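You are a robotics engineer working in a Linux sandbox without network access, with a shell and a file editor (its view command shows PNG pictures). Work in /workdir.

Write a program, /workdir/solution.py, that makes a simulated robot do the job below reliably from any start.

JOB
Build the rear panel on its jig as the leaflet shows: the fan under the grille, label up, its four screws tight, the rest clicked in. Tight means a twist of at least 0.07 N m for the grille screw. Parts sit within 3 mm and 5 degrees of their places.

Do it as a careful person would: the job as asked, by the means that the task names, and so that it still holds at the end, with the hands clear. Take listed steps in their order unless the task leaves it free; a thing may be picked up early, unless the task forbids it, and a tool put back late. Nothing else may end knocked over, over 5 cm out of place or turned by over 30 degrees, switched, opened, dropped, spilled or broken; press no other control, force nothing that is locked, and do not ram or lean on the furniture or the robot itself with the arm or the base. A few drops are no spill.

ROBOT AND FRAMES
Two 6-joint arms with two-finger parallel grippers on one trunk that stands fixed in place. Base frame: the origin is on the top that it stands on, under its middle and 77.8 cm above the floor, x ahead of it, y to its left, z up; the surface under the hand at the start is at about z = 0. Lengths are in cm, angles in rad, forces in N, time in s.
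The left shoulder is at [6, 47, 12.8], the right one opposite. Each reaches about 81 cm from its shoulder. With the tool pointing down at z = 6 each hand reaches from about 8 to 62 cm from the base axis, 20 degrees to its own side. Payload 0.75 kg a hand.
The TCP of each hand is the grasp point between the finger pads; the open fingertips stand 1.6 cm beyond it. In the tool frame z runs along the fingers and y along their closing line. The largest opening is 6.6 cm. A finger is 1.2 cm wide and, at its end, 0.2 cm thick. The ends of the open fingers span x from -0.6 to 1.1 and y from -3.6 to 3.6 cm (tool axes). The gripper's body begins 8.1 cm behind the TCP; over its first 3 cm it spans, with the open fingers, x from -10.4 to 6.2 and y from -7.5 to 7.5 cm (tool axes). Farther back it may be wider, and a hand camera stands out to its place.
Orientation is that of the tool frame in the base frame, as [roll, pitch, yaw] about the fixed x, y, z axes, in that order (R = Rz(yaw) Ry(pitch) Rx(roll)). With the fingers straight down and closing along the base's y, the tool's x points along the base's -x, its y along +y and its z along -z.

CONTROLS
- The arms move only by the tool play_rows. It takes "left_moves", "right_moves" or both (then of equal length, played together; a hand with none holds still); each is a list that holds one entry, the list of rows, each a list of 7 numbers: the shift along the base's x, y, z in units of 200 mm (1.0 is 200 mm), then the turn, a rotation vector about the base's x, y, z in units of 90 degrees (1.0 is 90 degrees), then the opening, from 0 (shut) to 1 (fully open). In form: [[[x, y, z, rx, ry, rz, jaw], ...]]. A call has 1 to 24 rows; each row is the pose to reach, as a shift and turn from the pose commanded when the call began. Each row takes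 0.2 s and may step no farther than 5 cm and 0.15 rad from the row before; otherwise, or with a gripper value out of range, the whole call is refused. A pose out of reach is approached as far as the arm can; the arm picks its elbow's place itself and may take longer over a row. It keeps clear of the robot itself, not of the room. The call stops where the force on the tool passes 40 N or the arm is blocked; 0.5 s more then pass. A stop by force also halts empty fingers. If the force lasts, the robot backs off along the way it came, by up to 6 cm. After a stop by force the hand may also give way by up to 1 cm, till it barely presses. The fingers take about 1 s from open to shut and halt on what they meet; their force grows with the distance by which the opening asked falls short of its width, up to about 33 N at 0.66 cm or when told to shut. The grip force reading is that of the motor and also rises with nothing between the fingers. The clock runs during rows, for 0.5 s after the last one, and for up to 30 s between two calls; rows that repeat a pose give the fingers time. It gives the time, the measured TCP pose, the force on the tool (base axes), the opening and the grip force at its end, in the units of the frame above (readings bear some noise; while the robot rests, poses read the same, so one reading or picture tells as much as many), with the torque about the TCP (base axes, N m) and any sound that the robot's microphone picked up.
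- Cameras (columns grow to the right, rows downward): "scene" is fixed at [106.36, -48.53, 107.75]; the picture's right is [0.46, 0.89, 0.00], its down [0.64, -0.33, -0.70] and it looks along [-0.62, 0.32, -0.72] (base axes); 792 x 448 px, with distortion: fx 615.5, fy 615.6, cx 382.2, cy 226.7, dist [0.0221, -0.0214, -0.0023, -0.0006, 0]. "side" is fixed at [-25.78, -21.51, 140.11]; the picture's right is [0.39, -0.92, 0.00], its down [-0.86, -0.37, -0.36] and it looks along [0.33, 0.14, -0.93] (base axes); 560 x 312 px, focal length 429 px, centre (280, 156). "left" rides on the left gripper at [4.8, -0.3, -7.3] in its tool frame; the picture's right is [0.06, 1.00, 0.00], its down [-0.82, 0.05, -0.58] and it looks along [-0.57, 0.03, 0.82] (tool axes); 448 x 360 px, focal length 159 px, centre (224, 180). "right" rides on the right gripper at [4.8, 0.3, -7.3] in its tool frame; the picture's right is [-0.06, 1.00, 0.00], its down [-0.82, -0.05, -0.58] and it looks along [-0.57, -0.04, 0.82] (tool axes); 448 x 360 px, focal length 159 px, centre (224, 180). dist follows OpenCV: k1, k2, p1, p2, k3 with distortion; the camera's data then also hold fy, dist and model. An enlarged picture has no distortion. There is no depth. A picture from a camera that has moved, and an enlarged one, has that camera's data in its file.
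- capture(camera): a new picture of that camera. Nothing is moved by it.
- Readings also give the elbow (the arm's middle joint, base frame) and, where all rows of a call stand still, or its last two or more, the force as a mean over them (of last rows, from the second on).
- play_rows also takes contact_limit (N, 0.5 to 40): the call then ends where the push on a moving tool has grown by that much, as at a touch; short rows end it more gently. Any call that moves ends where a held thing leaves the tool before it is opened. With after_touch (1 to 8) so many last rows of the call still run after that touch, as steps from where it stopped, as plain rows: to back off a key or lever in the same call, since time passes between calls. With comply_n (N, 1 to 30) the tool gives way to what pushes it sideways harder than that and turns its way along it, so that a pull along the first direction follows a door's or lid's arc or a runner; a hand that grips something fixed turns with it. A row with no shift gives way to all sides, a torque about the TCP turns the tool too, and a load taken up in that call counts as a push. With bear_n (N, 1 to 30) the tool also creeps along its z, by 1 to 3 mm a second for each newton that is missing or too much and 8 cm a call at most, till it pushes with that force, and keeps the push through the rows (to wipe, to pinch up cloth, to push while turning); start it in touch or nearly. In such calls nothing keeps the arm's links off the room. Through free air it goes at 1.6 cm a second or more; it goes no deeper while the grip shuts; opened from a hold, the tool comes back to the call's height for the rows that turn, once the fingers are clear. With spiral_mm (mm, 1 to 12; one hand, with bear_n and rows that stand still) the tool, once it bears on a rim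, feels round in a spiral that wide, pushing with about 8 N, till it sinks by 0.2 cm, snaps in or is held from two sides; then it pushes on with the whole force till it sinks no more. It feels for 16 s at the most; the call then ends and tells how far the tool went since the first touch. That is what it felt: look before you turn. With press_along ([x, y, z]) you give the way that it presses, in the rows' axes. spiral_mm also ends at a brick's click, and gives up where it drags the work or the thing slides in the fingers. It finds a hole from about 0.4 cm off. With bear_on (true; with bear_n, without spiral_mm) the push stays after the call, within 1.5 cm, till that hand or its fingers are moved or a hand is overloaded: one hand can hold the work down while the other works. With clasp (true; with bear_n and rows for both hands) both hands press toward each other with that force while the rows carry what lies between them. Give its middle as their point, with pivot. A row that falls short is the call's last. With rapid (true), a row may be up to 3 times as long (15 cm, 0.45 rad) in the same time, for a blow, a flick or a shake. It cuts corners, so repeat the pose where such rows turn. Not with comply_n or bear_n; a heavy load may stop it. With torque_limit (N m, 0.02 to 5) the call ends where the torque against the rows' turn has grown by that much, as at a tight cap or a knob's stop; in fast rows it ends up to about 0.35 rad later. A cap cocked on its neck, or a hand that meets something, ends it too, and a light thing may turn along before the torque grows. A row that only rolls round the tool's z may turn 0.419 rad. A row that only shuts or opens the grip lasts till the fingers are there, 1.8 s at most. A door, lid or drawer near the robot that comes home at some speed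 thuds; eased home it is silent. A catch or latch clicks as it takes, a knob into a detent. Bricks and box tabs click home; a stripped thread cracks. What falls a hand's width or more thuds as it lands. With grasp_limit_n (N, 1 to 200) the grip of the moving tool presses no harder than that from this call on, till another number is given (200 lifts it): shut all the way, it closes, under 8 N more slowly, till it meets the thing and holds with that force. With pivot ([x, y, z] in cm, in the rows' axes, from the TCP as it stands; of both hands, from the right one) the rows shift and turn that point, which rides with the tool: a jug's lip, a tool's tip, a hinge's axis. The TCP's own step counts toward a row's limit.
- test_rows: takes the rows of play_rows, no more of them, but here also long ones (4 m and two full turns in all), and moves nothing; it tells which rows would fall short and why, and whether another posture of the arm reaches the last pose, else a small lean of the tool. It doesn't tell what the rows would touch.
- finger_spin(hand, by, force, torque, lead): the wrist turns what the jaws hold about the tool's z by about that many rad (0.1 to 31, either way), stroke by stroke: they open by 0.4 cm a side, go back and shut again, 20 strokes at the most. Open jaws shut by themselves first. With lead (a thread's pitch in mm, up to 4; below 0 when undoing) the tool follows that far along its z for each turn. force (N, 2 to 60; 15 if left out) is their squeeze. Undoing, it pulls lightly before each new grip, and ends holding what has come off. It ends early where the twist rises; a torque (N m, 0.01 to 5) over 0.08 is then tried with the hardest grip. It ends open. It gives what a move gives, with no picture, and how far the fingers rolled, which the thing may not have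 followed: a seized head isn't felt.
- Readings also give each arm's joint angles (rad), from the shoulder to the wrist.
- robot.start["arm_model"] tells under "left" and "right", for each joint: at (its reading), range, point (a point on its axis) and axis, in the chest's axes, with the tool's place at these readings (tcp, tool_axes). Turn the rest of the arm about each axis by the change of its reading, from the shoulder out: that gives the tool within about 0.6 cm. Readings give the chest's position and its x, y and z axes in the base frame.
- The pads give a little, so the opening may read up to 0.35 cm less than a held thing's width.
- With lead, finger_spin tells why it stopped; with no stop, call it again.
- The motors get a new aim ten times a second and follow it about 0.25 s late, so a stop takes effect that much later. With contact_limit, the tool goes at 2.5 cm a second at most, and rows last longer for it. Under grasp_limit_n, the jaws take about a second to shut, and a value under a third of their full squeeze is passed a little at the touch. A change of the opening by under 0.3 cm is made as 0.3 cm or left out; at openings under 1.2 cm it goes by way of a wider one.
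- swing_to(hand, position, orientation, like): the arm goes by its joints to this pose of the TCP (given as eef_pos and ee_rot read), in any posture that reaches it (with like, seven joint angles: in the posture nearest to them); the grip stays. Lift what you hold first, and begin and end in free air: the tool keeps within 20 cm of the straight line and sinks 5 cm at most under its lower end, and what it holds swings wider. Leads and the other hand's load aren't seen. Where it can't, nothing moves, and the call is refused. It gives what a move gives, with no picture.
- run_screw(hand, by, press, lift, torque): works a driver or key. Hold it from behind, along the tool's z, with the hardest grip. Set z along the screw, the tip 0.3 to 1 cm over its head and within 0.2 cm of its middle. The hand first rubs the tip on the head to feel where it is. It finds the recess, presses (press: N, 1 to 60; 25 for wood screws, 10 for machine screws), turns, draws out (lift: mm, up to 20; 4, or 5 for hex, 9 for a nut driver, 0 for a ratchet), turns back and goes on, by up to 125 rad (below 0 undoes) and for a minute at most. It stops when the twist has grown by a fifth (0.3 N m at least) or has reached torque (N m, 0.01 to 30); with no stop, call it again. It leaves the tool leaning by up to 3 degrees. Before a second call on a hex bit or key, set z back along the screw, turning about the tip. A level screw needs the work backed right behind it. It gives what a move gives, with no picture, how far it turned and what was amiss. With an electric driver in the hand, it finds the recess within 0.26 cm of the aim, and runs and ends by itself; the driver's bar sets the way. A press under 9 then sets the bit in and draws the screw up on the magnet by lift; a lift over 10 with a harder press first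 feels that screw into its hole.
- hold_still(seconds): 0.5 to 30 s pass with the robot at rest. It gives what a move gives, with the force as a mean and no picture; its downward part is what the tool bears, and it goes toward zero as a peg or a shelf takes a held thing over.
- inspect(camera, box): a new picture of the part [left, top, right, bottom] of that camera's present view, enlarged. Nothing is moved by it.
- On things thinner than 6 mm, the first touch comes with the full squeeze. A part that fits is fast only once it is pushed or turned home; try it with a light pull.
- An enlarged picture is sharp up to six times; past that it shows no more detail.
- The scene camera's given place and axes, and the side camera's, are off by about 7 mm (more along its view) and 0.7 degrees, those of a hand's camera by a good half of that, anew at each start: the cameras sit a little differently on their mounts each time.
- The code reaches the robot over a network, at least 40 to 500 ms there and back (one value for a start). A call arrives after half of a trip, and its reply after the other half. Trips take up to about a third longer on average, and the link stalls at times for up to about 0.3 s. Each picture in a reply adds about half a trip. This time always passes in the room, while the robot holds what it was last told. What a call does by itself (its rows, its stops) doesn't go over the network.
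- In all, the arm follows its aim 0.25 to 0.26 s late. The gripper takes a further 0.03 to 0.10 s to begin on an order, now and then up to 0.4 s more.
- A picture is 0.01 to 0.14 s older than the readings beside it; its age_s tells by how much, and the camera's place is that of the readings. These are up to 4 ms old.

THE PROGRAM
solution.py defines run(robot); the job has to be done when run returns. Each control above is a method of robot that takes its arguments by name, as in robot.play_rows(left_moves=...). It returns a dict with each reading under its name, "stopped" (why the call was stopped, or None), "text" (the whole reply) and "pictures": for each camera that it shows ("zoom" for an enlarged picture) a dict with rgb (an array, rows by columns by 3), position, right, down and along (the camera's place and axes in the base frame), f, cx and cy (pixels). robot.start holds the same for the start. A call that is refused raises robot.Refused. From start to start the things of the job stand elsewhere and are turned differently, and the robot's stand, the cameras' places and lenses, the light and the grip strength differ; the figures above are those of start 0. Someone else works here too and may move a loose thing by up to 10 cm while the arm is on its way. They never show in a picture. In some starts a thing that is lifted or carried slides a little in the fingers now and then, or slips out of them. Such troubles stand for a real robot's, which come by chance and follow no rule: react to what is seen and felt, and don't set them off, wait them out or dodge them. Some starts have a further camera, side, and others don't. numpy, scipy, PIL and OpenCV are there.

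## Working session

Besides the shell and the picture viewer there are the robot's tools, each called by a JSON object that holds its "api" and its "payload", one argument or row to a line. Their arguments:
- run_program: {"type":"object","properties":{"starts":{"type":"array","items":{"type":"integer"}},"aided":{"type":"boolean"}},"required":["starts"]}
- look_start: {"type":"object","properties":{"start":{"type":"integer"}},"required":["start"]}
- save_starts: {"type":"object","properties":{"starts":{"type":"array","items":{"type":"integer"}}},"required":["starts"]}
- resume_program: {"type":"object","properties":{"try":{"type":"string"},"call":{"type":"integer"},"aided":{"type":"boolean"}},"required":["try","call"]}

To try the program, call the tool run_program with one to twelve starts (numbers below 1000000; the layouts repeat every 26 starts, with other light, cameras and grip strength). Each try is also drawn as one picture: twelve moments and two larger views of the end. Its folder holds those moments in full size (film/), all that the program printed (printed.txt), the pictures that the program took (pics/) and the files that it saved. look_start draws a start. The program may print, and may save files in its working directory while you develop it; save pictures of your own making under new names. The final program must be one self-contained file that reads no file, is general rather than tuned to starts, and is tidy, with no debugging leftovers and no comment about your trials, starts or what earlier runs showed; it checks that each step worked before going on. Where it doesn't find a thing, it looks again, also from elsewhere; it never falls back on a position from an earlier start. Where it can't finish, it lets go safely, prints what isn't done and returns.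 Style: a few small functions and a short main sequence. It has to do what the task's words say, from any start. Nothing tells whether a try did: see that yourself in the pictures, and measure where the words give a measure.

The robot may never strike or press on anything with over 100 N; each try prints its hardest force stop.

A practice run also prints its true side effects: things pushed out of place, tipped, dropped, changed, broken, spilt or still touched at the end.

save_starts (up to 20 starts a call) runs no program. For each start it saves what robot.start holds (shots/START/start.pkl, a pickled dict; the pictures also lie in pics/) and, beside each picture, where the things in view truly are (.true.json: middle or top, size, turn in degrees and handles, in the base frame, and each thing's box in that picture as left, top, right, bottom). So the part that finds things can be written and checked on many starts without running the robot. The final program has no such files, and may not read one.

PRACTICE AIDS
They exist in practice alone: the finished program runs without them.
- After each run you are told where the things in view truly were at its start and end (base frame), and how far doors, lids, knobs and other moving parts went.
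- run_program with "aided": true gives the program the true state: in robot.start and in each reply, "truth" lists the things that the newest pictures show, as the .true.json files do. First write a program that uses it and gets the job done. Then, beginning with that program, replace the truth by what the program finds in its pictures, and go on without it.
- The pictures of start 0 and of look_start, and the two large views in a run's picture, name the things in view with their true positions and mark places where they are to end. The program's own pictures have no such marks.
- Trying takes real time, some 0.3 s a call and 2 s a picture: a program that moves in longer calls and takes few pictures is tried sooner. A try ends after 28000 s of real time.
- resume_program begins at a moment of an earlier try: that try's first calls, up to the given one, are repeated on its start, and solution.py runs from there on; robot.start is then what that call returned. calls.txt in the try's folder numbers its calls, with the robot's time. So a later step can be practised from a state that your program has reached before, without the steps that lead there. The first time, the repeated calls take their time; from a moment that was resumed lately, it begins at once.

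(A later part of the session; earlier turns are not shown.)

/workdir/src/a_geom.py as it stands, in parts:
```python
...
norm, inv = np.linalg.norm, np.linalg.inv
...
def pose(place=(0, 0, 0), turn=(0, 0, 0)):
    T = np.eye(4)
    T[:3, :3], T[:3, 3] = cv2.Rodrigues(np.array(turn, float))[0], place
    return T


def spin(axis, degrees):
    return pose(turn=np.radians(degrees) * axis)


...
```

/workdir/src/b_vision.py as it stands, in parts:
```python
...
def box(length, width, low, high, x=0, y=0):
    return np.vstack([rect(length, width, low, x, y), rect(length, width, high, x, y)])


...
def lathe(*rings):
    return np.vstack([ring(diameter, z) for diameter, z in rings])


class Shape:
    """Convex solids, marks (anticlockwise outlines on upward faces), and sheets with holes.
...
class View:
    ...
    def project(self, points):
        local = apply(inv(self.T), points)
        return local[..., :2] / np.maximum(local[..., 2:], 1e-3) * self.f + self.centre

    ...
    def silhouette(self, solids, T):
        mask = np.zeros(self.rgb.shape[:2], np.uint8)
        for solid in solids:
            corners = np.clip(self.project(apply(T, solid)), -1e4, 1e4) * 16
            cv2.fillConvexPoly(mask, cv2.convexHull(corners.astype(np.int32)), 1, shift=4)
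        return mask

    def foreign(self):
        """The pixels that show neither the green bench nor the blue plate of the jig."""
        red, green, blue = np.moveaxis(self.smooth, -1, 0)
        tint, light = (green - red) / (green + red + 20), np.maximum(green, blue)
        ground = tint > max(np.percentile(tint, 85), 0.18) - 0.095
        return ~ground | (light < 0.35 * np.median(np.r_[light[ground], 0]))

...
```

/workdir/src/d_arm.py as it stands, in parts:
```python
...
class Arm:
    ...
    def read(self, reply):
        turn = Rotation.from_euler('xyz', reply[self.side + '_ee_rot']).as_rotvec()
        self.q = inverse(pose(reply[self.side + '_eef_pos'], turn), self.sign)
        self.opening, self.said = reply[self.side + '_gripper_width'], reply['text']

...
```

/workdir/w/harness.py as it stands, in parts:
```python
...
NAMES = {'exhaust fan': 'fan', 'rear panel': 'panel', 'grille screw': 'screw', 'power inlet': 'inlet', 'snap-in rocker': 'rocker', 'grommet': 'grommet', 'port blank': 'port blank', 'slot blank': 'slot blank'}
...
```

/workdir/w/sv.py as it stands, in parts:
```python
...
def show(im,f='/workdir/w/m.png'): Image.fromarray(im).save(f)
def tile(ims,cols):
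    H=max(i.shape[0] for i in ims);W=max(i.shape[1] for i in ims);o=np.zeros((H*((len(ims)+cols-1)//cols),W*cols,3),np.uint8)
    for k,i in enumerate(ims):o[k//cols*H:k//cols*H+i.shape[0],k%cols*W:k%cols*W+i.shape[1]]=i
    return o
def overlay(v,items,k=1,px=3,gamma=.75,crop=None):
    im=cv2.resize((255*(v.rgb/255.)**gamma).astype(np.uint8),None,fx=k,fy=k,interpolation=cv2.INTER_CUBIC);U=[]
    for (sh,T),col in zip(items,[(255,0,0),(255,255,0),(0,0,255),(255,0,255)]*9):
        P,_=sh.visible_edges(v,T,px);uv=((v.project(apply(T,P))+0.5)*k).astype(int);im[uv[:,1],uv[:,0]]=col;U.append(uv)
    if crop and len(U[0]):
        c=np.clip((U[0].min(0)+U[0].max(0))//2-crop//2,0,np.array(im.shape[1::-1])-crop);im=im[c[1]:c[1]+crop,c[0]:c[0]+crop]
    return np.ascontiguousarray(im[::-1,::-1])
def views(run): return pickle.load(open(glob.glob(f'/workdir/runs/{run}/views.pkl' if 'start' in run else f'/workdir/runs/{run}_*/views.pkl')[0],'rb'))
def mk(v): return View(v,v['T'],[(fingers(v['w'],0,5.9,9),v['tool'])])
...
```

View /workdir/w/m.png

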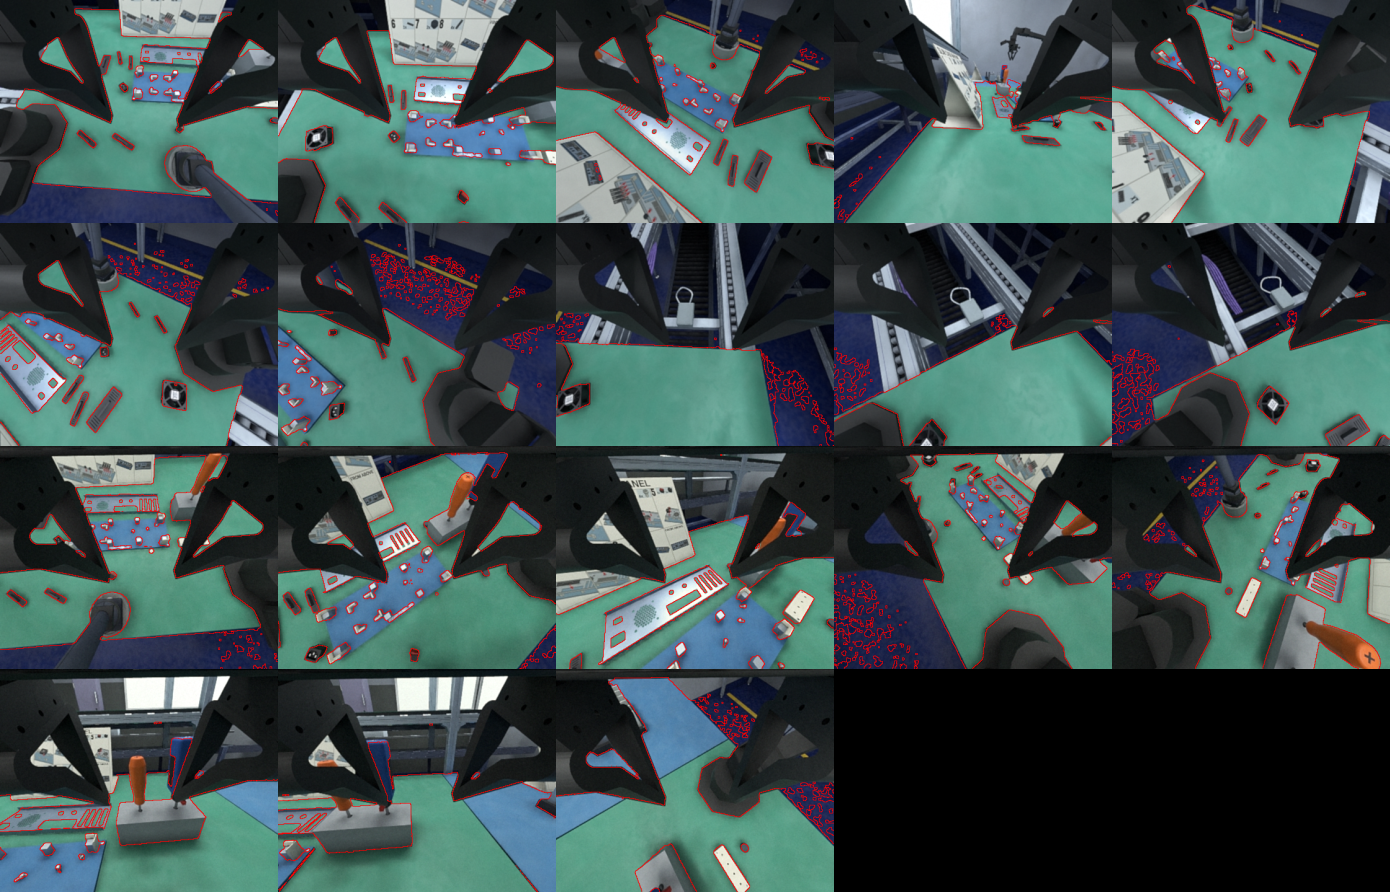

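```bash
cd /workdir && cat > w/t.py <<'E'
import pickle,numpy as np
L=pickle.load(open('/workdir/w/layouts.pkl','rb'))
for s,(J,ts) in L.items():
    g=lambda n:[(t['centre'][:2],t['yaw']) for t in ts if t['name']==n and 'yaw' in t]
    from collections import Counter
    c=Counter(t['name'][:9] for t in ts if 'yaw' in t)
    print(s,J[:2,3].round(1),round(np.degrees(np.arctan2(J[1,0],J[0,0]))),'P',g('rear panel'),'D',[x[0] for x in g('cross screwdriver')+g('electric cross screwdriver')],'L',g('rear panel leaflet'),'F',g('exhaust fan'),sum(c.values()), sorted({(t['name'][:6],t['tilt']) for t in ts if t.get('tilt',0)>3 and t['tilt'] not in (75,82)}))
E
python w/t.py
```

```text
0 [26.6 -1.4] -90 P [([40.4, 1.8], -90.0)] D [[34.5, -28.6]] L [([59.3, -2.6], -89.0)] F [([15.1, -4.4], -85.0)] 16 [('grille', 180)]
1 [24.6  8.4] -90 P [([42.3, 10.1], -86.0)] D [[34.4, -27.3]] L [] F [([8.3, 15.4], -27.0)] 15 []
2 [26.3 -2.6] -90 P [([41.4, -1.6], -87.0)] D [[34.5, -28.6]] L [([61.4, -9.9], -84.0)] F [([10.2, -1.2], -179.0)] 16 []
3 [27.6  7.9] -90 P [([41.8, 6.5], 97.0)] D [[34.4, -27.3]] L [] F [([22.2, 39.6], 93.0)] 16 []
4 [25.1 -1.3] -90 P [([41.2, 3.8], -86.0)] D [[34.5, -28.6]] L [([61.9, -1.5], -95.0)] F [([5.7, 30.4], 145.0)] 16 []
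5 [26.2  3.7] -90 P [([39.8, 2.8], -93.0)] D [[34.5, -23.6]] L [] F [([29.9, 38.7], -150.0)] 16 []
6 [24.5 -3.4] -90 P [([40.2, 0.1], -87.0)] D [[34.5, -28.6], [34.4, -37.3]] L [] F [([4.9, 19.2], -162.0)] 15 []
7 [26.2  7.5] -90 P [([42.9, 9.8], -88.0)] D [[34.4, -27.3]] L [] F [([20.7, 55.1], -133.0)] 16 []
8 [26.5 -2.6] -90 P [([41.2, -2.4], -92.0)] D [[34.5, -28.6]] L [] F [([22.5, 42.4], -157.0)] 16 [('grille', 180)]
9 [26.2  3.4] -90 P [([42.0, 4.3], -85.0)] D [[34.5, -23.6], [34.4, -32.3]] L [([61.0, 0.4], -88.0)] F [([7.0, 12.8], 135.0)] 15 [('grille', 180)]
10 [24.5 -3. ] -90 P [([43.2, 6.9], -91.0)] D [[34.5, -28.6]] L [] F [([9.2, 9.7], -4.0)] 16 []
11 [25.8 -2.3] -89 P [([42.0, 3.0], -95.0)] D [[34.5, -28.6], [34.4, -37.3]] L [([62.9, -4.5], -91.0)] F [([9.7, 22.2], -160.0)] 15 []
12 [27.2 -3.1] -89 P [([40.9, -2.9], -83.0)] D [[34.5, -28.6]] L [] F [([31.0, 36.0], -161.0)] 15 []
13 [21.4 -7.1] -90 P [([36.7, -8.7], -90.0)] D [] L [([55.4, -8.1], -95.0)] F [([17.9, 14.6], 96.0)] 16 []
14 [26.3  8.4] -90 P [([42.0, 8.3], -87.0)] D [[34.4, -27.3]] L [] F [([33.5, 34.3], -77.0)] 14 []
15 [25.6  8.3] -89 P [([40.6, 6.8], -91.0)] D [[34.4, -27.3]] L [] F [([19.0, 58.2], 8.0)] 14 []
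16 [20.7 -5.3] -90 P [([35.3, -2.8], -93.0)] D [] L [([55.2, -12.2], -82.0)] F [([14.1, 16.7], -35.0)] 16 []
17 [20.5 -6.4] -90 P [([34.9, -10.2], -95.0)] D [] L [([53.6, -8.5], -89.0)] F [([18.1, 26.3], -118.0)] 16 []
18 [27.3 -1.8] -90 P [([42.1, 2.2], -88.0)] D [[34.5, -28.6]] L [] F [([32.3, 30.6], -44.0)] 16 []
19 [24.6  2.4] -90 P [([40.2, 5.0], -94.0)] D [[34.4, -32.3]] L [] F [([56.2, 26.4], -104.0)] 16 []
20 [26.  -1.6] -90 P [([40.9, -3.4], 95.0)] D [[34.5, -28.6]] L [] F [([6.6, 13.7], 81.0)] 16 []
21 [26.3 -1.4] -90 P [([39.0, -4.6], -90.0)] D [[34.5, -28.6], [34.4, -37.3]] L [] F [([5.0, 20.2], 155.0)] 16 []
22 [26.5 -1.5] -90 P [([42.3, 0.4], -91.0)] D [[34.5, -28.6], [34.4, -37.3]] L [] F [([1.8, 13.5], -61.0)] 16 []
23 [26.5 -2.5] -90 P [([41.6, -0.2], -95.0)] D [[34.4, -37.3]] L [] F [([37.7, 26.1], -156.0)] 16 []
24 [19.8 -6.2] -90 P [([35.9, -5.0], -85.0)] D [[29.5, -33.6]] L [] F [([7.6, -16.0], -73.0)] 16 []
25 [21.4  3.3] -90 P [([36.5, 2.1], -94.0)] D [[29.5, -23.6]] L [] F [([5.5, 15.8], 112.0)] 16 []
```

```bash
cd /workdir && ls runs | grep 020; cat > w/t.py <<'E'
exec(open('/workdir/w/sv.py').read())
V=[v for v in views('020_start4') if v['tag']=='survey']; ims=[]
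st=pickle.load(open('/workdir/runs/020_start4/ck_end.pkl','rb')); J=[t for t in st['things'] if isinstance(t['shape'],str)][0]['T']; print(J[:3,3])
T={t['name']:t for v in V for t in v['truth']}
for k in T:
    if k not in NAMES: print(T[k])
f=[t for t in V[0]['truth'] if t['name']=='exhaust fan']
LEAF=Shape([np.array([(x,y,z) for x in (-21,21) for y,z in ((-9.5,0),(9.5,0),(0,26.5))])])
STAND=Shape([box(19,8,0,6),lathe((3,9),(3,20))+(-4.35,0,0),lathe((4.5,9),(4.5,22.6))+(4.35,0,0)])
for i in (1,3,11,13,15,16):
    ims.append(overlay(mk(V[i]),[(LEAF,pose((61.9,-1.5,0))@spin(Z,-95)),(STAND,pose((34.5,-32.95,0))@spin(Z,-90))],1,2))
show(tile(ims,3))
E
python w/t.py
```

```text
020_start1
020_start17
020_start23
020_start4
020_start5
020_start8Traceback (most recent call last):
  File "/workdir/w/t.py", line 3, in <module>
    st=pickle.load(open('/workdir/runs/020_start4/ck_end.pkl','rb')); J=[t for t in st['things'] if isinstance(t['shape'],str)][0]['T']; print(J[:3,3])
                   ~~~~^^^^^^^^^^^^^^^^^^^^^^^^^^^^^^^^^^^^^^^^^^^^
FileNotFoundError: [Errno 2] No such file or directory: '/workdir/runs/020_start4/ck_end.pkl'
```

View /workdir/w/m.png

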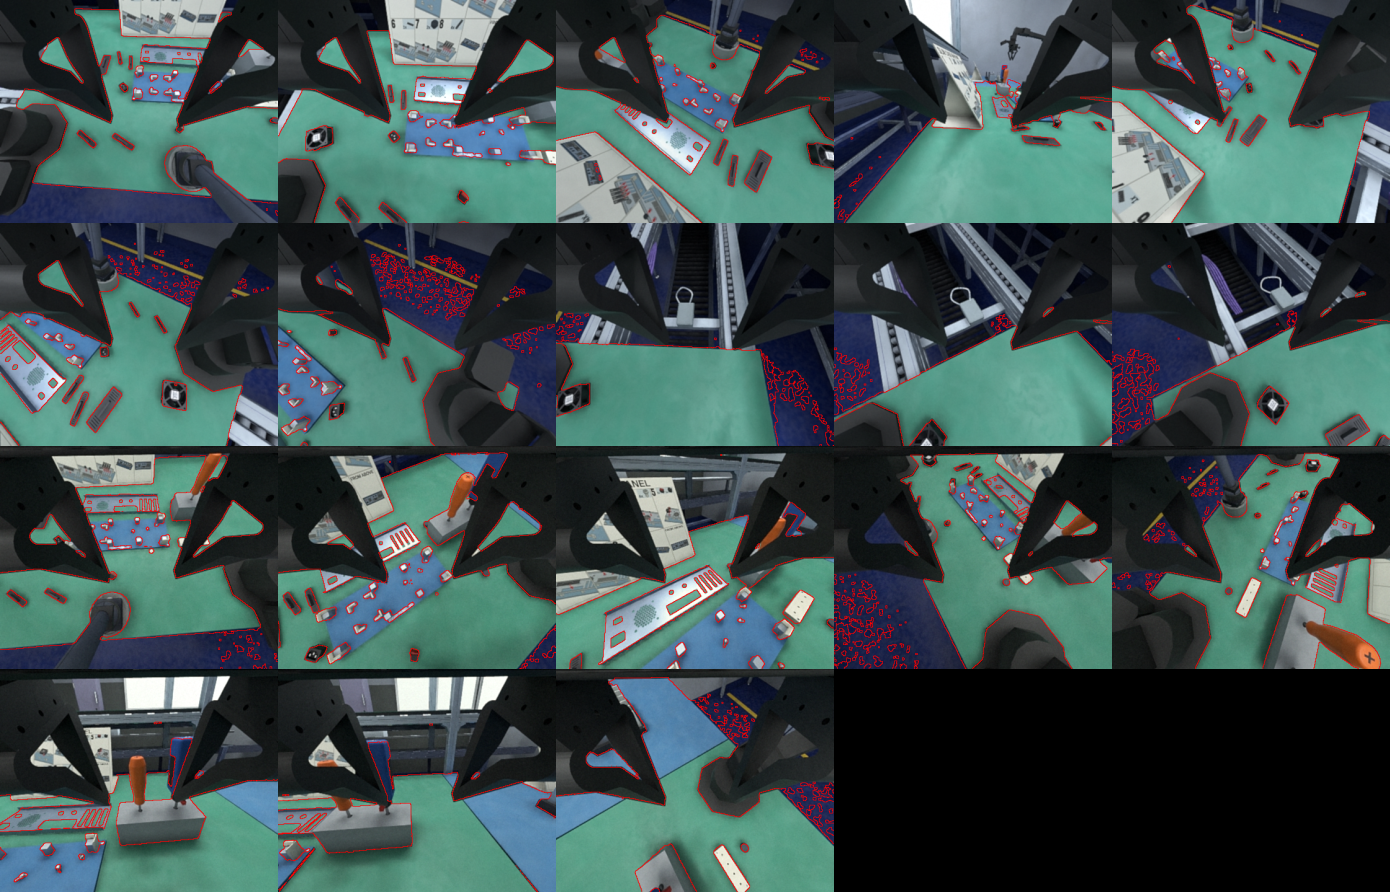

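```bash
cd /workdir && ls runs/020_*/ck_end.pkl; cat > w/t.py <<'E'
exec(open('/workdir/w/sv.py').read())
ims=[]
for run in ('020_start8','020_start17','020_start23','020_start1'):
    V=[v for v in views(run) if v['tag']in('survey','cal')]
    xs,ys=np.arange(75,-15,-.25),np.arange(70,-60,-.25); G=np.stack([*np.meshgrid(xs,ys,indexing='ij'),np.zeros((len(xs),len(ys)))],-1)
    n=np.zeros(G.shape[:2]); g=n.copy()
    for v in V:
        w=mk(v); px=w.project(G).astype(np.float32); d=norm(G-w.T[:3,3],axis=2)
        r,gr,b=np.moveaxis(w.smooth,-1,0)
        green=((~w.foreign())&(gr>b)).astype(np.float32)
        free=1-cv2.dilate(w.silhouette(w.blockers[0][0].solids,w.blockers[0][1]),np.ones((5,5)))
        ok=(w.T[2,3]/d>.5)*(d<60)
        if v['tag']=='cal': continue
        n+=cv2.remap(free.astype(np.float32),px[...,0],px[...,1],cv2.INTER_LINEAR)*ok; g+=cv2.remap(green,px[...,0],px[...,1],cv2.INTER_LINEAR)*ok
    im=np.zeros(n.shape+(3,),np.uint8); im[...,1]=255*np.clip(g/np.maximum(n,.5),0,1); im[...,0]=255*(g<.5)*(n>.5); im[...,2]=120*(n<.5); ims.append(im)
show(tile(ims,2))
E
python w/t.py
```

```text
runs/020_start1/ck_end.pkl
runs/020_start17/ck_end.pkl
runs/020_start23/ck_end.pkl
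runs/020_start8/ck_end.pkl
```

View /workdir/w/m.png

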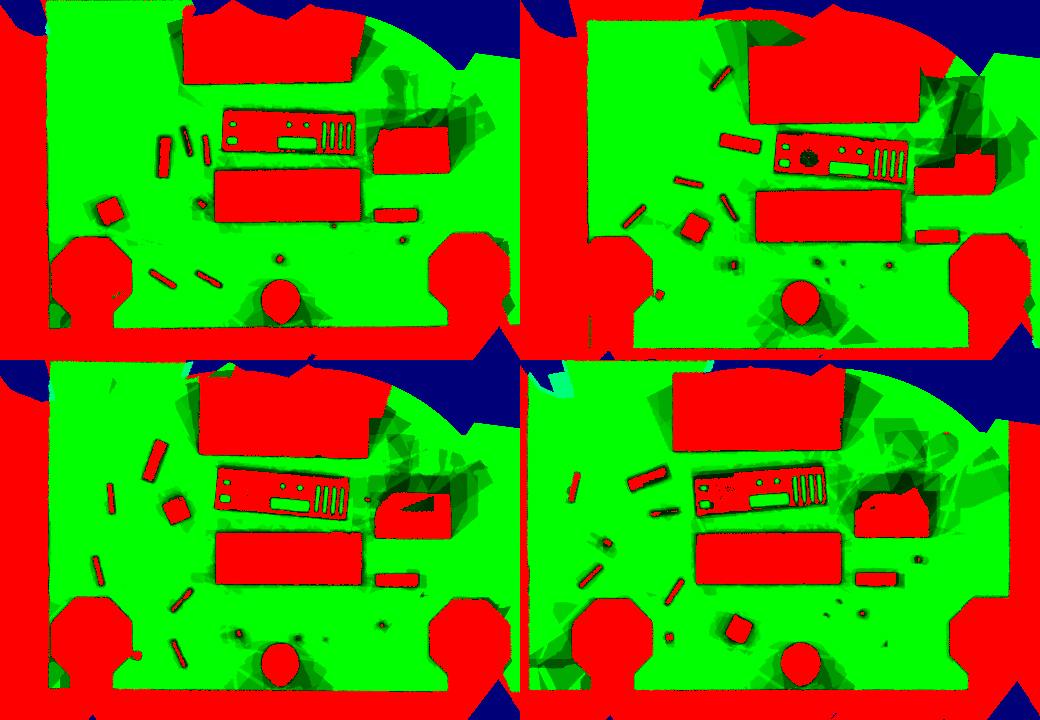

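```bash
cd /workdir; ls; ls src w exp; cat build.sh
```

```text
__pycache__
build.sh
exp
pics
runs
shots
solution.py
src
start0
w
exp:
e1.py
e10.py
e11.py
e12.py
e13.py
e14.py
e15.py
e16.py
e2.py
e3.py
e4.py
e5.py
e6.py
e7.py
e8.py
e9.py

src:
a_geom.py
b_vision.py
c_models.py
d_arm.py
e_calib.py
f_room.py
g_kinds.py
h_find.py
j_handle.py

w:
__pycache__
ba1.py
ba2.py
cal1.pkl
cal1.py
cal5.pkl
dbg.py
dv.py
fing.py
fing2.py
fing3.py
fit0.py
fr1.py
fr2.py
harness.py
id.pkl
kin1.pkl
kin1.py
layouts.pkl
lib0.py
lib1.py
m.png
m2.png
models0.py
mont.py
par1.pkl
par2.pkl
parts1.py
sum.py
sum.txt
sv.py
t.py
t1.py
t10.py
t11.py
t12.py
t13.py
t2.py
t3.py
t4.py
t5.py
t6.py
t7.py
t8.py
t9.py
v1.py
v2.py
vis0.py
#!/bin/bash
# build.sh [experiment.py]: with an experiment adds the dev harness; without makes the final file
cd /workdir
if [ -n "$1" ]; then cat src/[a-z]_*.py w/harness.py $1 > solution.py; else cat src/[a-z]_*.py > solution.py; fi
python -m py_compile solution.py && wc -l solution.py
```

```bash
cd /workdir; cat src/a_geom.py src/b_vision.py src/c_models.py
```

```text
"""Builds the rear panel on its jig with two arms and their hand cameras.

Lengths are in cm, angles in rad unless a name says degrees, poses are 4 x 4 matrices.
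"""
from itertools import product

import cv2
import numpy as np
from scipy.optimize import least_squares
from scipy.spatial import ConvexHull
from scipy.spatial.transform import Rotation

# ---------------------------------------------------------------- geometry

X, Y, Z = np.eye(3)
DOWN = np.diag([-1.0, 1.0, -1.0, 1.0])
norm, inv = np.linalg.norm, np.linalg.inv


class Trouble(Exception):
    """A step did not work out."""


def pose(place=(0, 0, 0), turn=(0, 0, 0)):
    T = np.eye(4)
    T[:3, :3], T[:3, 3] = cv2.Rodrigues(np.array(turn, float))[0], place
    return T


def spin(axis, degrees):
    return pose(turn=np.radians(degrees) * axis)


def apply(T, points):
    return np.asarray(points, float) @ T[:3, :3].T + T[:3, 3]


def nudge(T, step):
    """T shifted by step[:3] and turned about its own origin by step[3:], in the outer axes."""
    out = pose(turn=step[3:]) @ T
    out[:3, 3] = T[:3, 3] + step[:3]
    return out


def between(A, B):
    """The step that nudges A onto B."""
    return np.r_[B[:3, 3] - A[:3, 3], Rotation.from_matrix(B[:3, :3] @ A[:3, :3].T).as_rotvec()]


def raised(T, height):
    return pose(height * Z) @ T


def heading(vector):
    return np.degrees(np.arctan2(vector[1], vector[0]))


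def turns(axis, angles):
    """Rotation matrices about the y (1) or z (2) axis."""
    R = np.zeros(np.shape(angles) + (3, 3))
    i, j = (axis + 1) % 3, (axis + 2) % 3
    R[..., axis, axis] = 1
    R[..., i, i] = R[..., j, j] = np.cos(angles)
    R[..., j, i] = np.sin(angles)
    R[..., i, j] = -np.sin(angles)
    return R


# ---------------------------------------------------------------- kinematics

UPPER_ARM, FOREARM, HAND = np.array([6.0, 0, 30]), 30.0, 20.0
JOINT_LOW = np.array([-3.0, -1.75, 0.45, -3.0, 0.25, -3.0])
JOINT_HIGH = np.array([3.0, 1.19, 3.05, 3.0, 2.16, 3.0])


def shoulder(sign):
    return np.array([6.0, -47 * sign, 12.8])


def forward(q, sign):
    """Tool poses, elbows and wrists for joint angles (..., 6); sign is 1 right, -1 left."""
    upper = turns(2, sign * q[..., 0]) @ turns(1, q[..., 1])
    fore = upper @ turns(1, q[..., 2])
    T = np.zeros(q.shape[:-1] + (4, 4))
    T[..., :3, :3] = fore @ turns(2, sign * q[..., 3]) @ turns(1, q[..., 4]) @ turns(2, sign * q[..., 5])
    elbow = shoulder(sign) + upper @ UPPER_ARM
    wrist = elbow + FOREARM * fore[..., 2]
    T[..., :3, 3], T[..., 3, 3] = wrist + HAND * T[..., :3, 2], 1
    return T, elbow, wrist


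def inverse(T, sign):
    """Elbow-up joint angles for tool poses (..., 4, 4)."""
    x, y, z = np.moveaxis(T[..., :3, 3] - HAND * T[..., :3, 2] - shoulder(sign), -1, 0)
    upper, crook = norm(UPPER_ARM), np.arctan2(UPPER_ARM[0], UPPER_ARM[2])
    bend = np.arccos(np.clip((x * x + y * y + z * z - upper ** 2 - FOREARM ** 2) / (2 * upper * FOREARM), -1, 1))
    pan = np.arctan2(y, x)
    lift = np.arctan2(np.hypot(x, y), z) - np.arctan2(FOREARM * np.sin(bend), upper + FOREARM * np.cos(bend))
    W = np.swapaxes(turns(2, pan) @ turns(1, lift + bend), -1, -2) @ T[..., :3, :3]
    return np.stack([sign * pan, lift - crook, bend + crook, sign * np.arctan2(W[..., 1, 2], W[..., 0, 2]),
                     np.arccos(np.clip(W[..., 2, 2], -1, 1)), sign * np.arctan2(W[..., 2, 1], -W[..., 2, 0])], -1)


# ---------------------------------------------------------------- shapes and pictures

def rect(length, width, z, x=0, y=0):
    return np.array([[x + a * length / 2, y + b * width / 2, z] for a, b in ((-1, -1), (1, -1), (1, 1), (-1, 1))])


def ring(diameter, z, x=0, y=0, corners=20):
    a = np.arange(corners) * 2 * np.pi / corners + 0.01
    return np.c_[x + diameter / 2 * np.cos(a), y + diameter / 2 * np.sin(a), np.full(corners, z)]


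def box(length, width, low, high, x=0, y=0):
    return np.vstack([rect(length, width, low, x, y), rect(length, width, high, x, y)])


def rounded(length, width, radius, low, high):
    return np.vstack([box(length - 2 * radius * (1 - np.cos(a)), width - 2 * radius * (1 - np.sin(a)), low, high)
                      for a in np.radians([0, 30, 60, 90])])


def plug(length, width, low, high, chamfer):
    return np.vstack([rect(length - 2 * chamfer, width - 2 * chamfer, low), box(length, width, low + chamfer, high)])


def lathe(*rings):
    return np.vstack([ring(diameter, z) for diameter, z in rings])


class Shape:
    """Convex solids, marks (anticlockwise outlines on upward faces), and sheets with holes.

    A sheet is a box with the outlines of the holes through it; it hides nothing.
    """

    def __init__(self, solids, marks=(), sheet=None, holes=()):
        self.solids = list(solids) + ([] if sheet is None else [sheet])
        self.points, self.opaque = np.vstack(self.solids), len(solids)
        self.faces, edges = [], []
        for solid in self.solids:
            hull = ConvexHull(solid)
            self.faces.append(np.unique(hull.equations.round(5), axis=0))
            for (i, corner), j in np.ndenumerate(hull.neighbors):
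                a, b = hull.equations[[i, j], :3]
                if j > i and a @ b < 0.9999:
                    edges.append((*solid[np.delete(hull.simplices[i], corner)], a, b, a @ b < 0.8))
        rims = [(mark, Z, True) for mark in marks] + [(hole, Z, False) for hole in holes]
        rims += [(hole * (1, 1, 0), -Z, False) for hole in holes]
        for rim, face, sharp in rims:
            for a, b in zip(rim, np.roll(rim, -1, 0)):
                edges.append((a, b, face, np.cross(Z, b - a), sharp))
        self.starts, self.ends, *self.sides, self.sharp = map(np.array, zip(*edges))
        self.middle = (self.points.min(0) + self.points.max(0)) / 2
        self.radius = norm(self.points - self.middle, axis=1).max()

    def distance(self, points):
        return np.min([(points @ faces[:, :3].T + faces[:, 3]).max(-1) for faces in self.faces], 0)

    def hides(self, eye, points, margin=-0.01):
        hidden = np.zeros(len(points), bool)
        for faces in self.faces[:self.opaque]:
            a, b = points @ faces[:, :3].T + faces[:, 3] - margin, faces[:, :3] @ eye + faces[:, 3] - margin
            cut = a / (a - b + 1e-12)
            enter, leave = np.where((a > 0) & (b <= 0), cut, 0), np.where((a <= 0) & (b > 0), cut, 1)
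            hidden |= (enter.max(1) < leave.min(1)) & ~((a > 0) & (b > 0)).any(1)
        return hidden

    def visible_edges(self, view, T, spacing=4):
        """Points every few pixels along the outlines and creases in view, and their directions."""
        eye = apply(inv(T), view.T[:3, 3])
        start, run = self.starts, self.ends - self.starts
        sight = eye - start - run / 2
        facing = ((np.array(self.sides) * sight).sum(-1) > 0).sum(0)
        count = norm(np.cross(run, sight), axis=1) / (sight ** 2).sum(1) * view.f / spacing
        count = np.minimum(count, 600) * ((facing == 1) | (facing == 2) & self.sharp)
        ends = np.r_[0, np.cumsum(count)]
        marks = np.arange(0.5, ends[-1])
        edge = np.searchsorted(ends, marks) - 1
        points = start[edge] + run[edge] * ((marks - ends[edge]) / count[edge])[:, None]
        keep = np.flatnonzero(view.sees(apply(T, points)))
        keep = keep[~self.hides(eye, points[keep])]
        return points[keep], run[edge[keep]]


class View:
    """A picture, its camera's pose, and the (shape, pose) pairs that block its sight."""

    def __init__(self, picture, T, blockers=()):
        self.rgb, self.f, self.T, self.blockers = picture['rgb'], picture['f'], T, list(blockers)
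        self.centre = np.array([picture['cx'], picture['cy']]) - 0.5
        self.smooth, self.edges = cv2.GaussianBlur(self.rgb.astype(np.float32), (0, 0), 0.8), None

    def project(self, points):
        local = apply(inv(self.T), points)
        return local[..., :2] / np.maximum(local[..., 2:], 1e-3) * self.f + self.centre

    def on_level(self, pixels, z):
        rays = np.insert((np.asarray(pixels, float) - self.centre) / self.f, 2, 1, -1) @ self.T[:3, :3].T
        return self.T[:3, 3] + rays * (z - self.T[2, 3]) / np.minimum(rays[..., 2:], -1e-3)

    def sees(self, points):
        pixels = self.project(points)
        seen = (pixels > 3).all(1) & (pixels < np.array(self.rgb.shape[1::-1]) - 4).all(1)
        for shape, T in self.blockers:
            seen[seen] = ~shape.hides(apply(inv(T), self.T[:3, 3]), apply(inv(T), points[seen]), 0.07)
        return seen

    def silhouette(self, solids, T):
        mask = np.zeros(self.rgb.shape[:2], np.uint8)
        for solid in solids:
            corners = np.clip(self.project(apply(T, solid)), -1e4, 1e4) * 16
            cv2.fillConvexPoly(mask, cv2.convexHull(corners.astype(np.int32)), 1, shift=4)
        return mask

    def foreign(self):
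        """The pixels that show neither the green bench nor the blue plate of the jig."""
        red, green, blue = np.moveaxis(self.smooth, -1, 0)
        tint, light = (green - red) / (green + red + 20), np.maximum(green, blue)
        ground = tint > max(np.percentile(tint, 85), 0.18) - 0.095
        return ~ground | (light < 0.35 * np.median(np.r_[light[ground], 0]))

    def colours(self, pixels):
        u, v = np.moveaxis(pixels.astype(np.float32), -1, 0)
        return cv2.remap(self.smooth, u, v, cv2.INTER_CUBIC, borderMode=cv2.BORDER_REPLICATE)

    def edginess(self, pixels, along):
        """How clearly an edge runs near each pixel in the direction given for it, from 0 to 1."""
        if self.edges is None:
            down, right = np.gradient(self.smooth, axis=(0, 1))
            slopes = [norm(down * np.cos(a) - right * np.sin(a), axis=2) for a in np.arange(8) * np.pi / 8]
            clear = np.clip((2 * np.array(slopes) - np.roll(slopes, 4, 0) - 3) / 10, 0, 1)
            self.edges = np.array([cv2.GaussianBlur(cv2.dilate(e, np.ones((3, 3))), (0, 0), 2) for e in clear])
        u, v = np.moveaxis(np.clip(pixels, 0, np.array(self.rgb.shape[1::-1]) - 1).round().astype(int), -1, 0)
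        return self.edges[(np.arctan2(along[:, 1], along[:, 0]) * 8 / np.pi).round().astype(int) % 8, v, u]

    def find_edges(self, points, directions, reach):
        """Looks across each model edge for the picture's edge: its pixel, normal and weight."""
        pixels = self.project(points)
        along = self.project(points + 1e-3 * directions) - pixels
        along /= norm(along, axis=1)[:, None] + 1e-12
        across = along[:, ::-1] * (1, -1)
        steps = np.arange(-reach - 1.5, reach + 1.6, 0.5)
        lines = pixels[:, None] + steps[:, None] * across[:, None]
        profile = sum(self.colours(lines + side * along[:, None]) for side in (-1.3, 0, 1.3)) / 3
        slope = norm(profile[:, 2:] - profile[:, :-2], axis=2)
        left, mid, right, steps = slope[:, :-2], slope[:, 1:-1], slope[:, 2:], steps[2:-2]
        merit = ((mid > left) & (mid >= right)) * np.sqrt(mid) * np.exp(-0.7 * (steps / reach) ** 2)
        best = np.arange(len(points)), merit.argmax(1)
        weight = np.clip((mid[best] - 3) / 10, 0, 1) * (merit[best] > 0)
        peak = 0.25 * (left - right)[best] / np.minimum((left - 2 * mid + right)[best], -1e-6)
        return pixels + (steps[best[1]] + np.clip(peak, -0.5, 0.5))[:, None] * across, across, weight

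    def slopes(self, points, across, origin):
        """How far the points move across their edges, in pixels, for a nudge about origin."""
        local = apply(inv(self.T), points)
        pull = np.c_[across, -(across * local[:, :2]).sum(1) / local[:, 2]] * self.f / local[:, 2:]
        pull = pull @ self.T[:3, :3].T
        return np.c_[pull, np.cross(points - origin, pull)]


class Fit:
    """The pose of a shape, refined till its edges lie on those in the view.

    spread is how far the guess may be off, as a nudge of the frame axes. share is the part of the
    shape's edges that was found, and weight the information that the view holds on the pose.
    """

    def __init__(self, view, shape, guess, spread, reaches, axes=None, start=None):
        prior = inv(nudges(guess, spread, axes))
        prior, self.share, self.weight = prior.T @ prior, 0.0, np.zeros((6, 6))
        self.T = guess if start is None else start
        for reach in reaches:
            points, directions = shape.visible_edges(view, self.T)
            if not len(points):
                break
            pixels, across, found = view.find_edges(apply(self.T, points), directions @ self.T[:3, :3].T, reach)
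            for _ in range(3):
                miss = ((pixels - view.project(apply(self.T, points))) * across).sum(1)
                slopes = view.slopes(apply(self.T, points), across, self.T[:3, 3])
                weighted = slopes.T * found / (1 + (3 * miss / reach) ** 2) / 4
                self.weight, self.share = weighted @ slopes, np.mean(found * (abs(miss) < 1.5))
                pull = weighted @ miss - prior @ between(guess, self.T)
                self.T = nudge(self.T, np.linalg.solve(self.weight + prior, pull))


def nudges(T, spread, axes):
    """As columns, the nudges of T that come of nudging the frame axes by each part of the spread."""
    axes = pose(T[:3, 3]) if axes is None else axes
    R = axes[:3, :3]
    return np.block([[R, np.cross(R.T, T[:3, 3] - axes[:3, 3]).T], [0 * R, R]]) * spread


def seek(view, shape, guess, spread, axes=None):
    """The best fit from the likeliest of many poses scattered round the guess."""
    points, directions = shape.visible_edges(view, guess, 7)
    steps = np.random.default_rng(0).normal(size=(1500, 6)) @ nudges(guess, spread, axes).T
    if len(points):
        points, directions = apply(guess, points), directions @ guess[:3, :3].T
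        moved = points + steps[:, None, :3] + np.cross(steps[:, None, 3:], points - guess[:3, 3])
        along = view.project(points + 1e-3 * directions) - view.project(points)
        steps = steps[np.argsort(-view.edginess(view.project(moved), along).mean(1))]
    starts = [guess] + [nudge(guess, step) for step in steps[:4]]
    return max((Fit(view, shape, guess, spread, (7, 5, 3, 3), axes, start) for start in starts), key=lambda fit: fit.share)


# ---------------------------------------------------------------- the things of the job

TIP = np.array([0.35, 0, 1.64])                      # middle of the fingertips' end, in the tool frame
OPEN = 6.6
FAN_X, PANEL_LEVEL, SHEET = -8, 3.5, 0.2
SCREW_HOLES = [(FAN_X + a, b) for a, b in ((-2.5, -2.5), (2.5, 2.5), (-2.5, 2.5), (2.5, -2.5))]
SLOT_XS = 8.9 + 2.032 * np.arange(4)


def corner_guides(x, half_x, half_y, leg_x, leg_y, straight, top, chamfer):
    profile = (0, 1), (0.5, 1), (0, straight), (chamfer, top), (0.5, top)
    for a, b in product((-1, 1), repeat=2):
        yield np.array([(x + a * (half_x + t), b * (half_y + s), z) for t, z in profile for s in (-leg_y, 0.5)])
        yield np.array([(x + a * (half_x + s), b * (half_y + t), z) for t, z in profile for s in (-leg_x, 0)])


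def finger_section(opening, back):
    """The corners of one finger, so far behind its end."""
    return np.array([(x, opening / 2 + y, TIP[2] - back) for x in (-0.14 - 0.363 * back, 0.85 + 0.197 * back)
                     for y in (0.1 * back, min(0.155 + 0.465 * back, 2.9))])


def fingers(opening, *backs):
    finger = np.vstack([finger_section(opening, back) for back in backs])
    return Shape([finger, finger * (1, -1, 1)])


def blank(length, width, plug_length, plug_width, rib_length, rib_width):
    return Shape([plug(plug_length, plug_width, 0, 0.58, 0.12), box(length, width, 0.58, 0.69),
                  box(rib_length, rib_width, 0.69, 1.7)])


def paddle(*profile):
    return np.array([(x, y, z) for x, top in profile for y in (-0.55, 0.55) for z in (1.6, top)])


JIG = Shape([box(36.4, 12.8, 0, 1),
             *(box(1.4, 1.2, 1, PANEL_LEVEL, x, y) for x in (-15.8, -3, 7, 15.8) for y in (-4.4, 4.4)),
             *corner_guides(FAN_X, 3.03, 3.03, 1.1, 1.1, 1.8, 2.2, 0.25),
             *corner_guides(0, 16.53, 5.03, 1.8, 1.3, 3.9, 4.4, 0.35)])
PANEL = Shape([box(33, 0.15, 0, 1.6, 0, y) for y in (-4.925, 4.925)], sheet=box(33, 9.7, 0, SHEET), holes=[
    rect(1.96, 1.34, SHEET, -14, 2.1), rect(2.75, 2, SHEET, -14, -2), rect(10, 3, SHEET, 2.2, -2.1),
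    *(ring(0.55, SHEET, x, y) for x, y in SCREW_HOLES), *(ring(1.62, SHEET, x, 2.4) for x in (0, 4.4)),
    *(rect(1.15, 7.05, SHEET, x) for x in SLOT_XS)])
FAN = Shape([rounded(6, 6, 0.3, 0, 0.35), rounded(6, 6, 0.3, 2.15, 2.5), lathe((5.95, 0.35), (5.95, 2.15)),
             *(lathe((0.8, 0.35), (0.8, 2.15)) + (x - FAN_X, y, 0) for x, y in SCREW_HOLES)],
            [rect(1.82, 1.82, 2.52), ring(5.68, 2.5, corners=32), *(ring(0.41, 2.5, x - FAN_X, y) for x, y in SCREW_HOLES)])
SCREW = Shape([lathe((0.3, 0), (0.5, 0.12), (0.5, 0.85)), lathe((0.9, 0.85), (0.9, 1.19), (0.55, 1.4))])
ROCKER = Shape([plug(1.9, 1.28, 0, 1.3, 0.15), box(2.19, 1.55, 1.3, 1.6),
                paddle((-0.85, 1.8), (0, 1.89)), paddle((0, 1.89), (0.85, 2.15))])
INLET = Shape([plug(2.7, 1.95, 0, 1.8, 0.18), rounded(3.1, 2.4, 0.2, 1.8, 2.5)],
              [np.c_[[-1.2, 1.2, 1.2, 0.7, -0.7, -1.2], [-0.8, -0.8, 0.3, 0.8, 0.8, 0.3], [2.5] * 6]])
GROMMET = Shape([lathe((1.3, 0), (1.59, 0.19), (1.59, 0.7)), lathe((2.3, 0.7), (2.3, 1.3), (2.02, 1.42))])
PORT_BLANK = blank(10.6, 3.6, 9.94, 2.93, 4.4, 0.56)
SLOT_BLANK = blank(7.82, 1.71, 6.98, 1.09, 3.6, 0.47)
```

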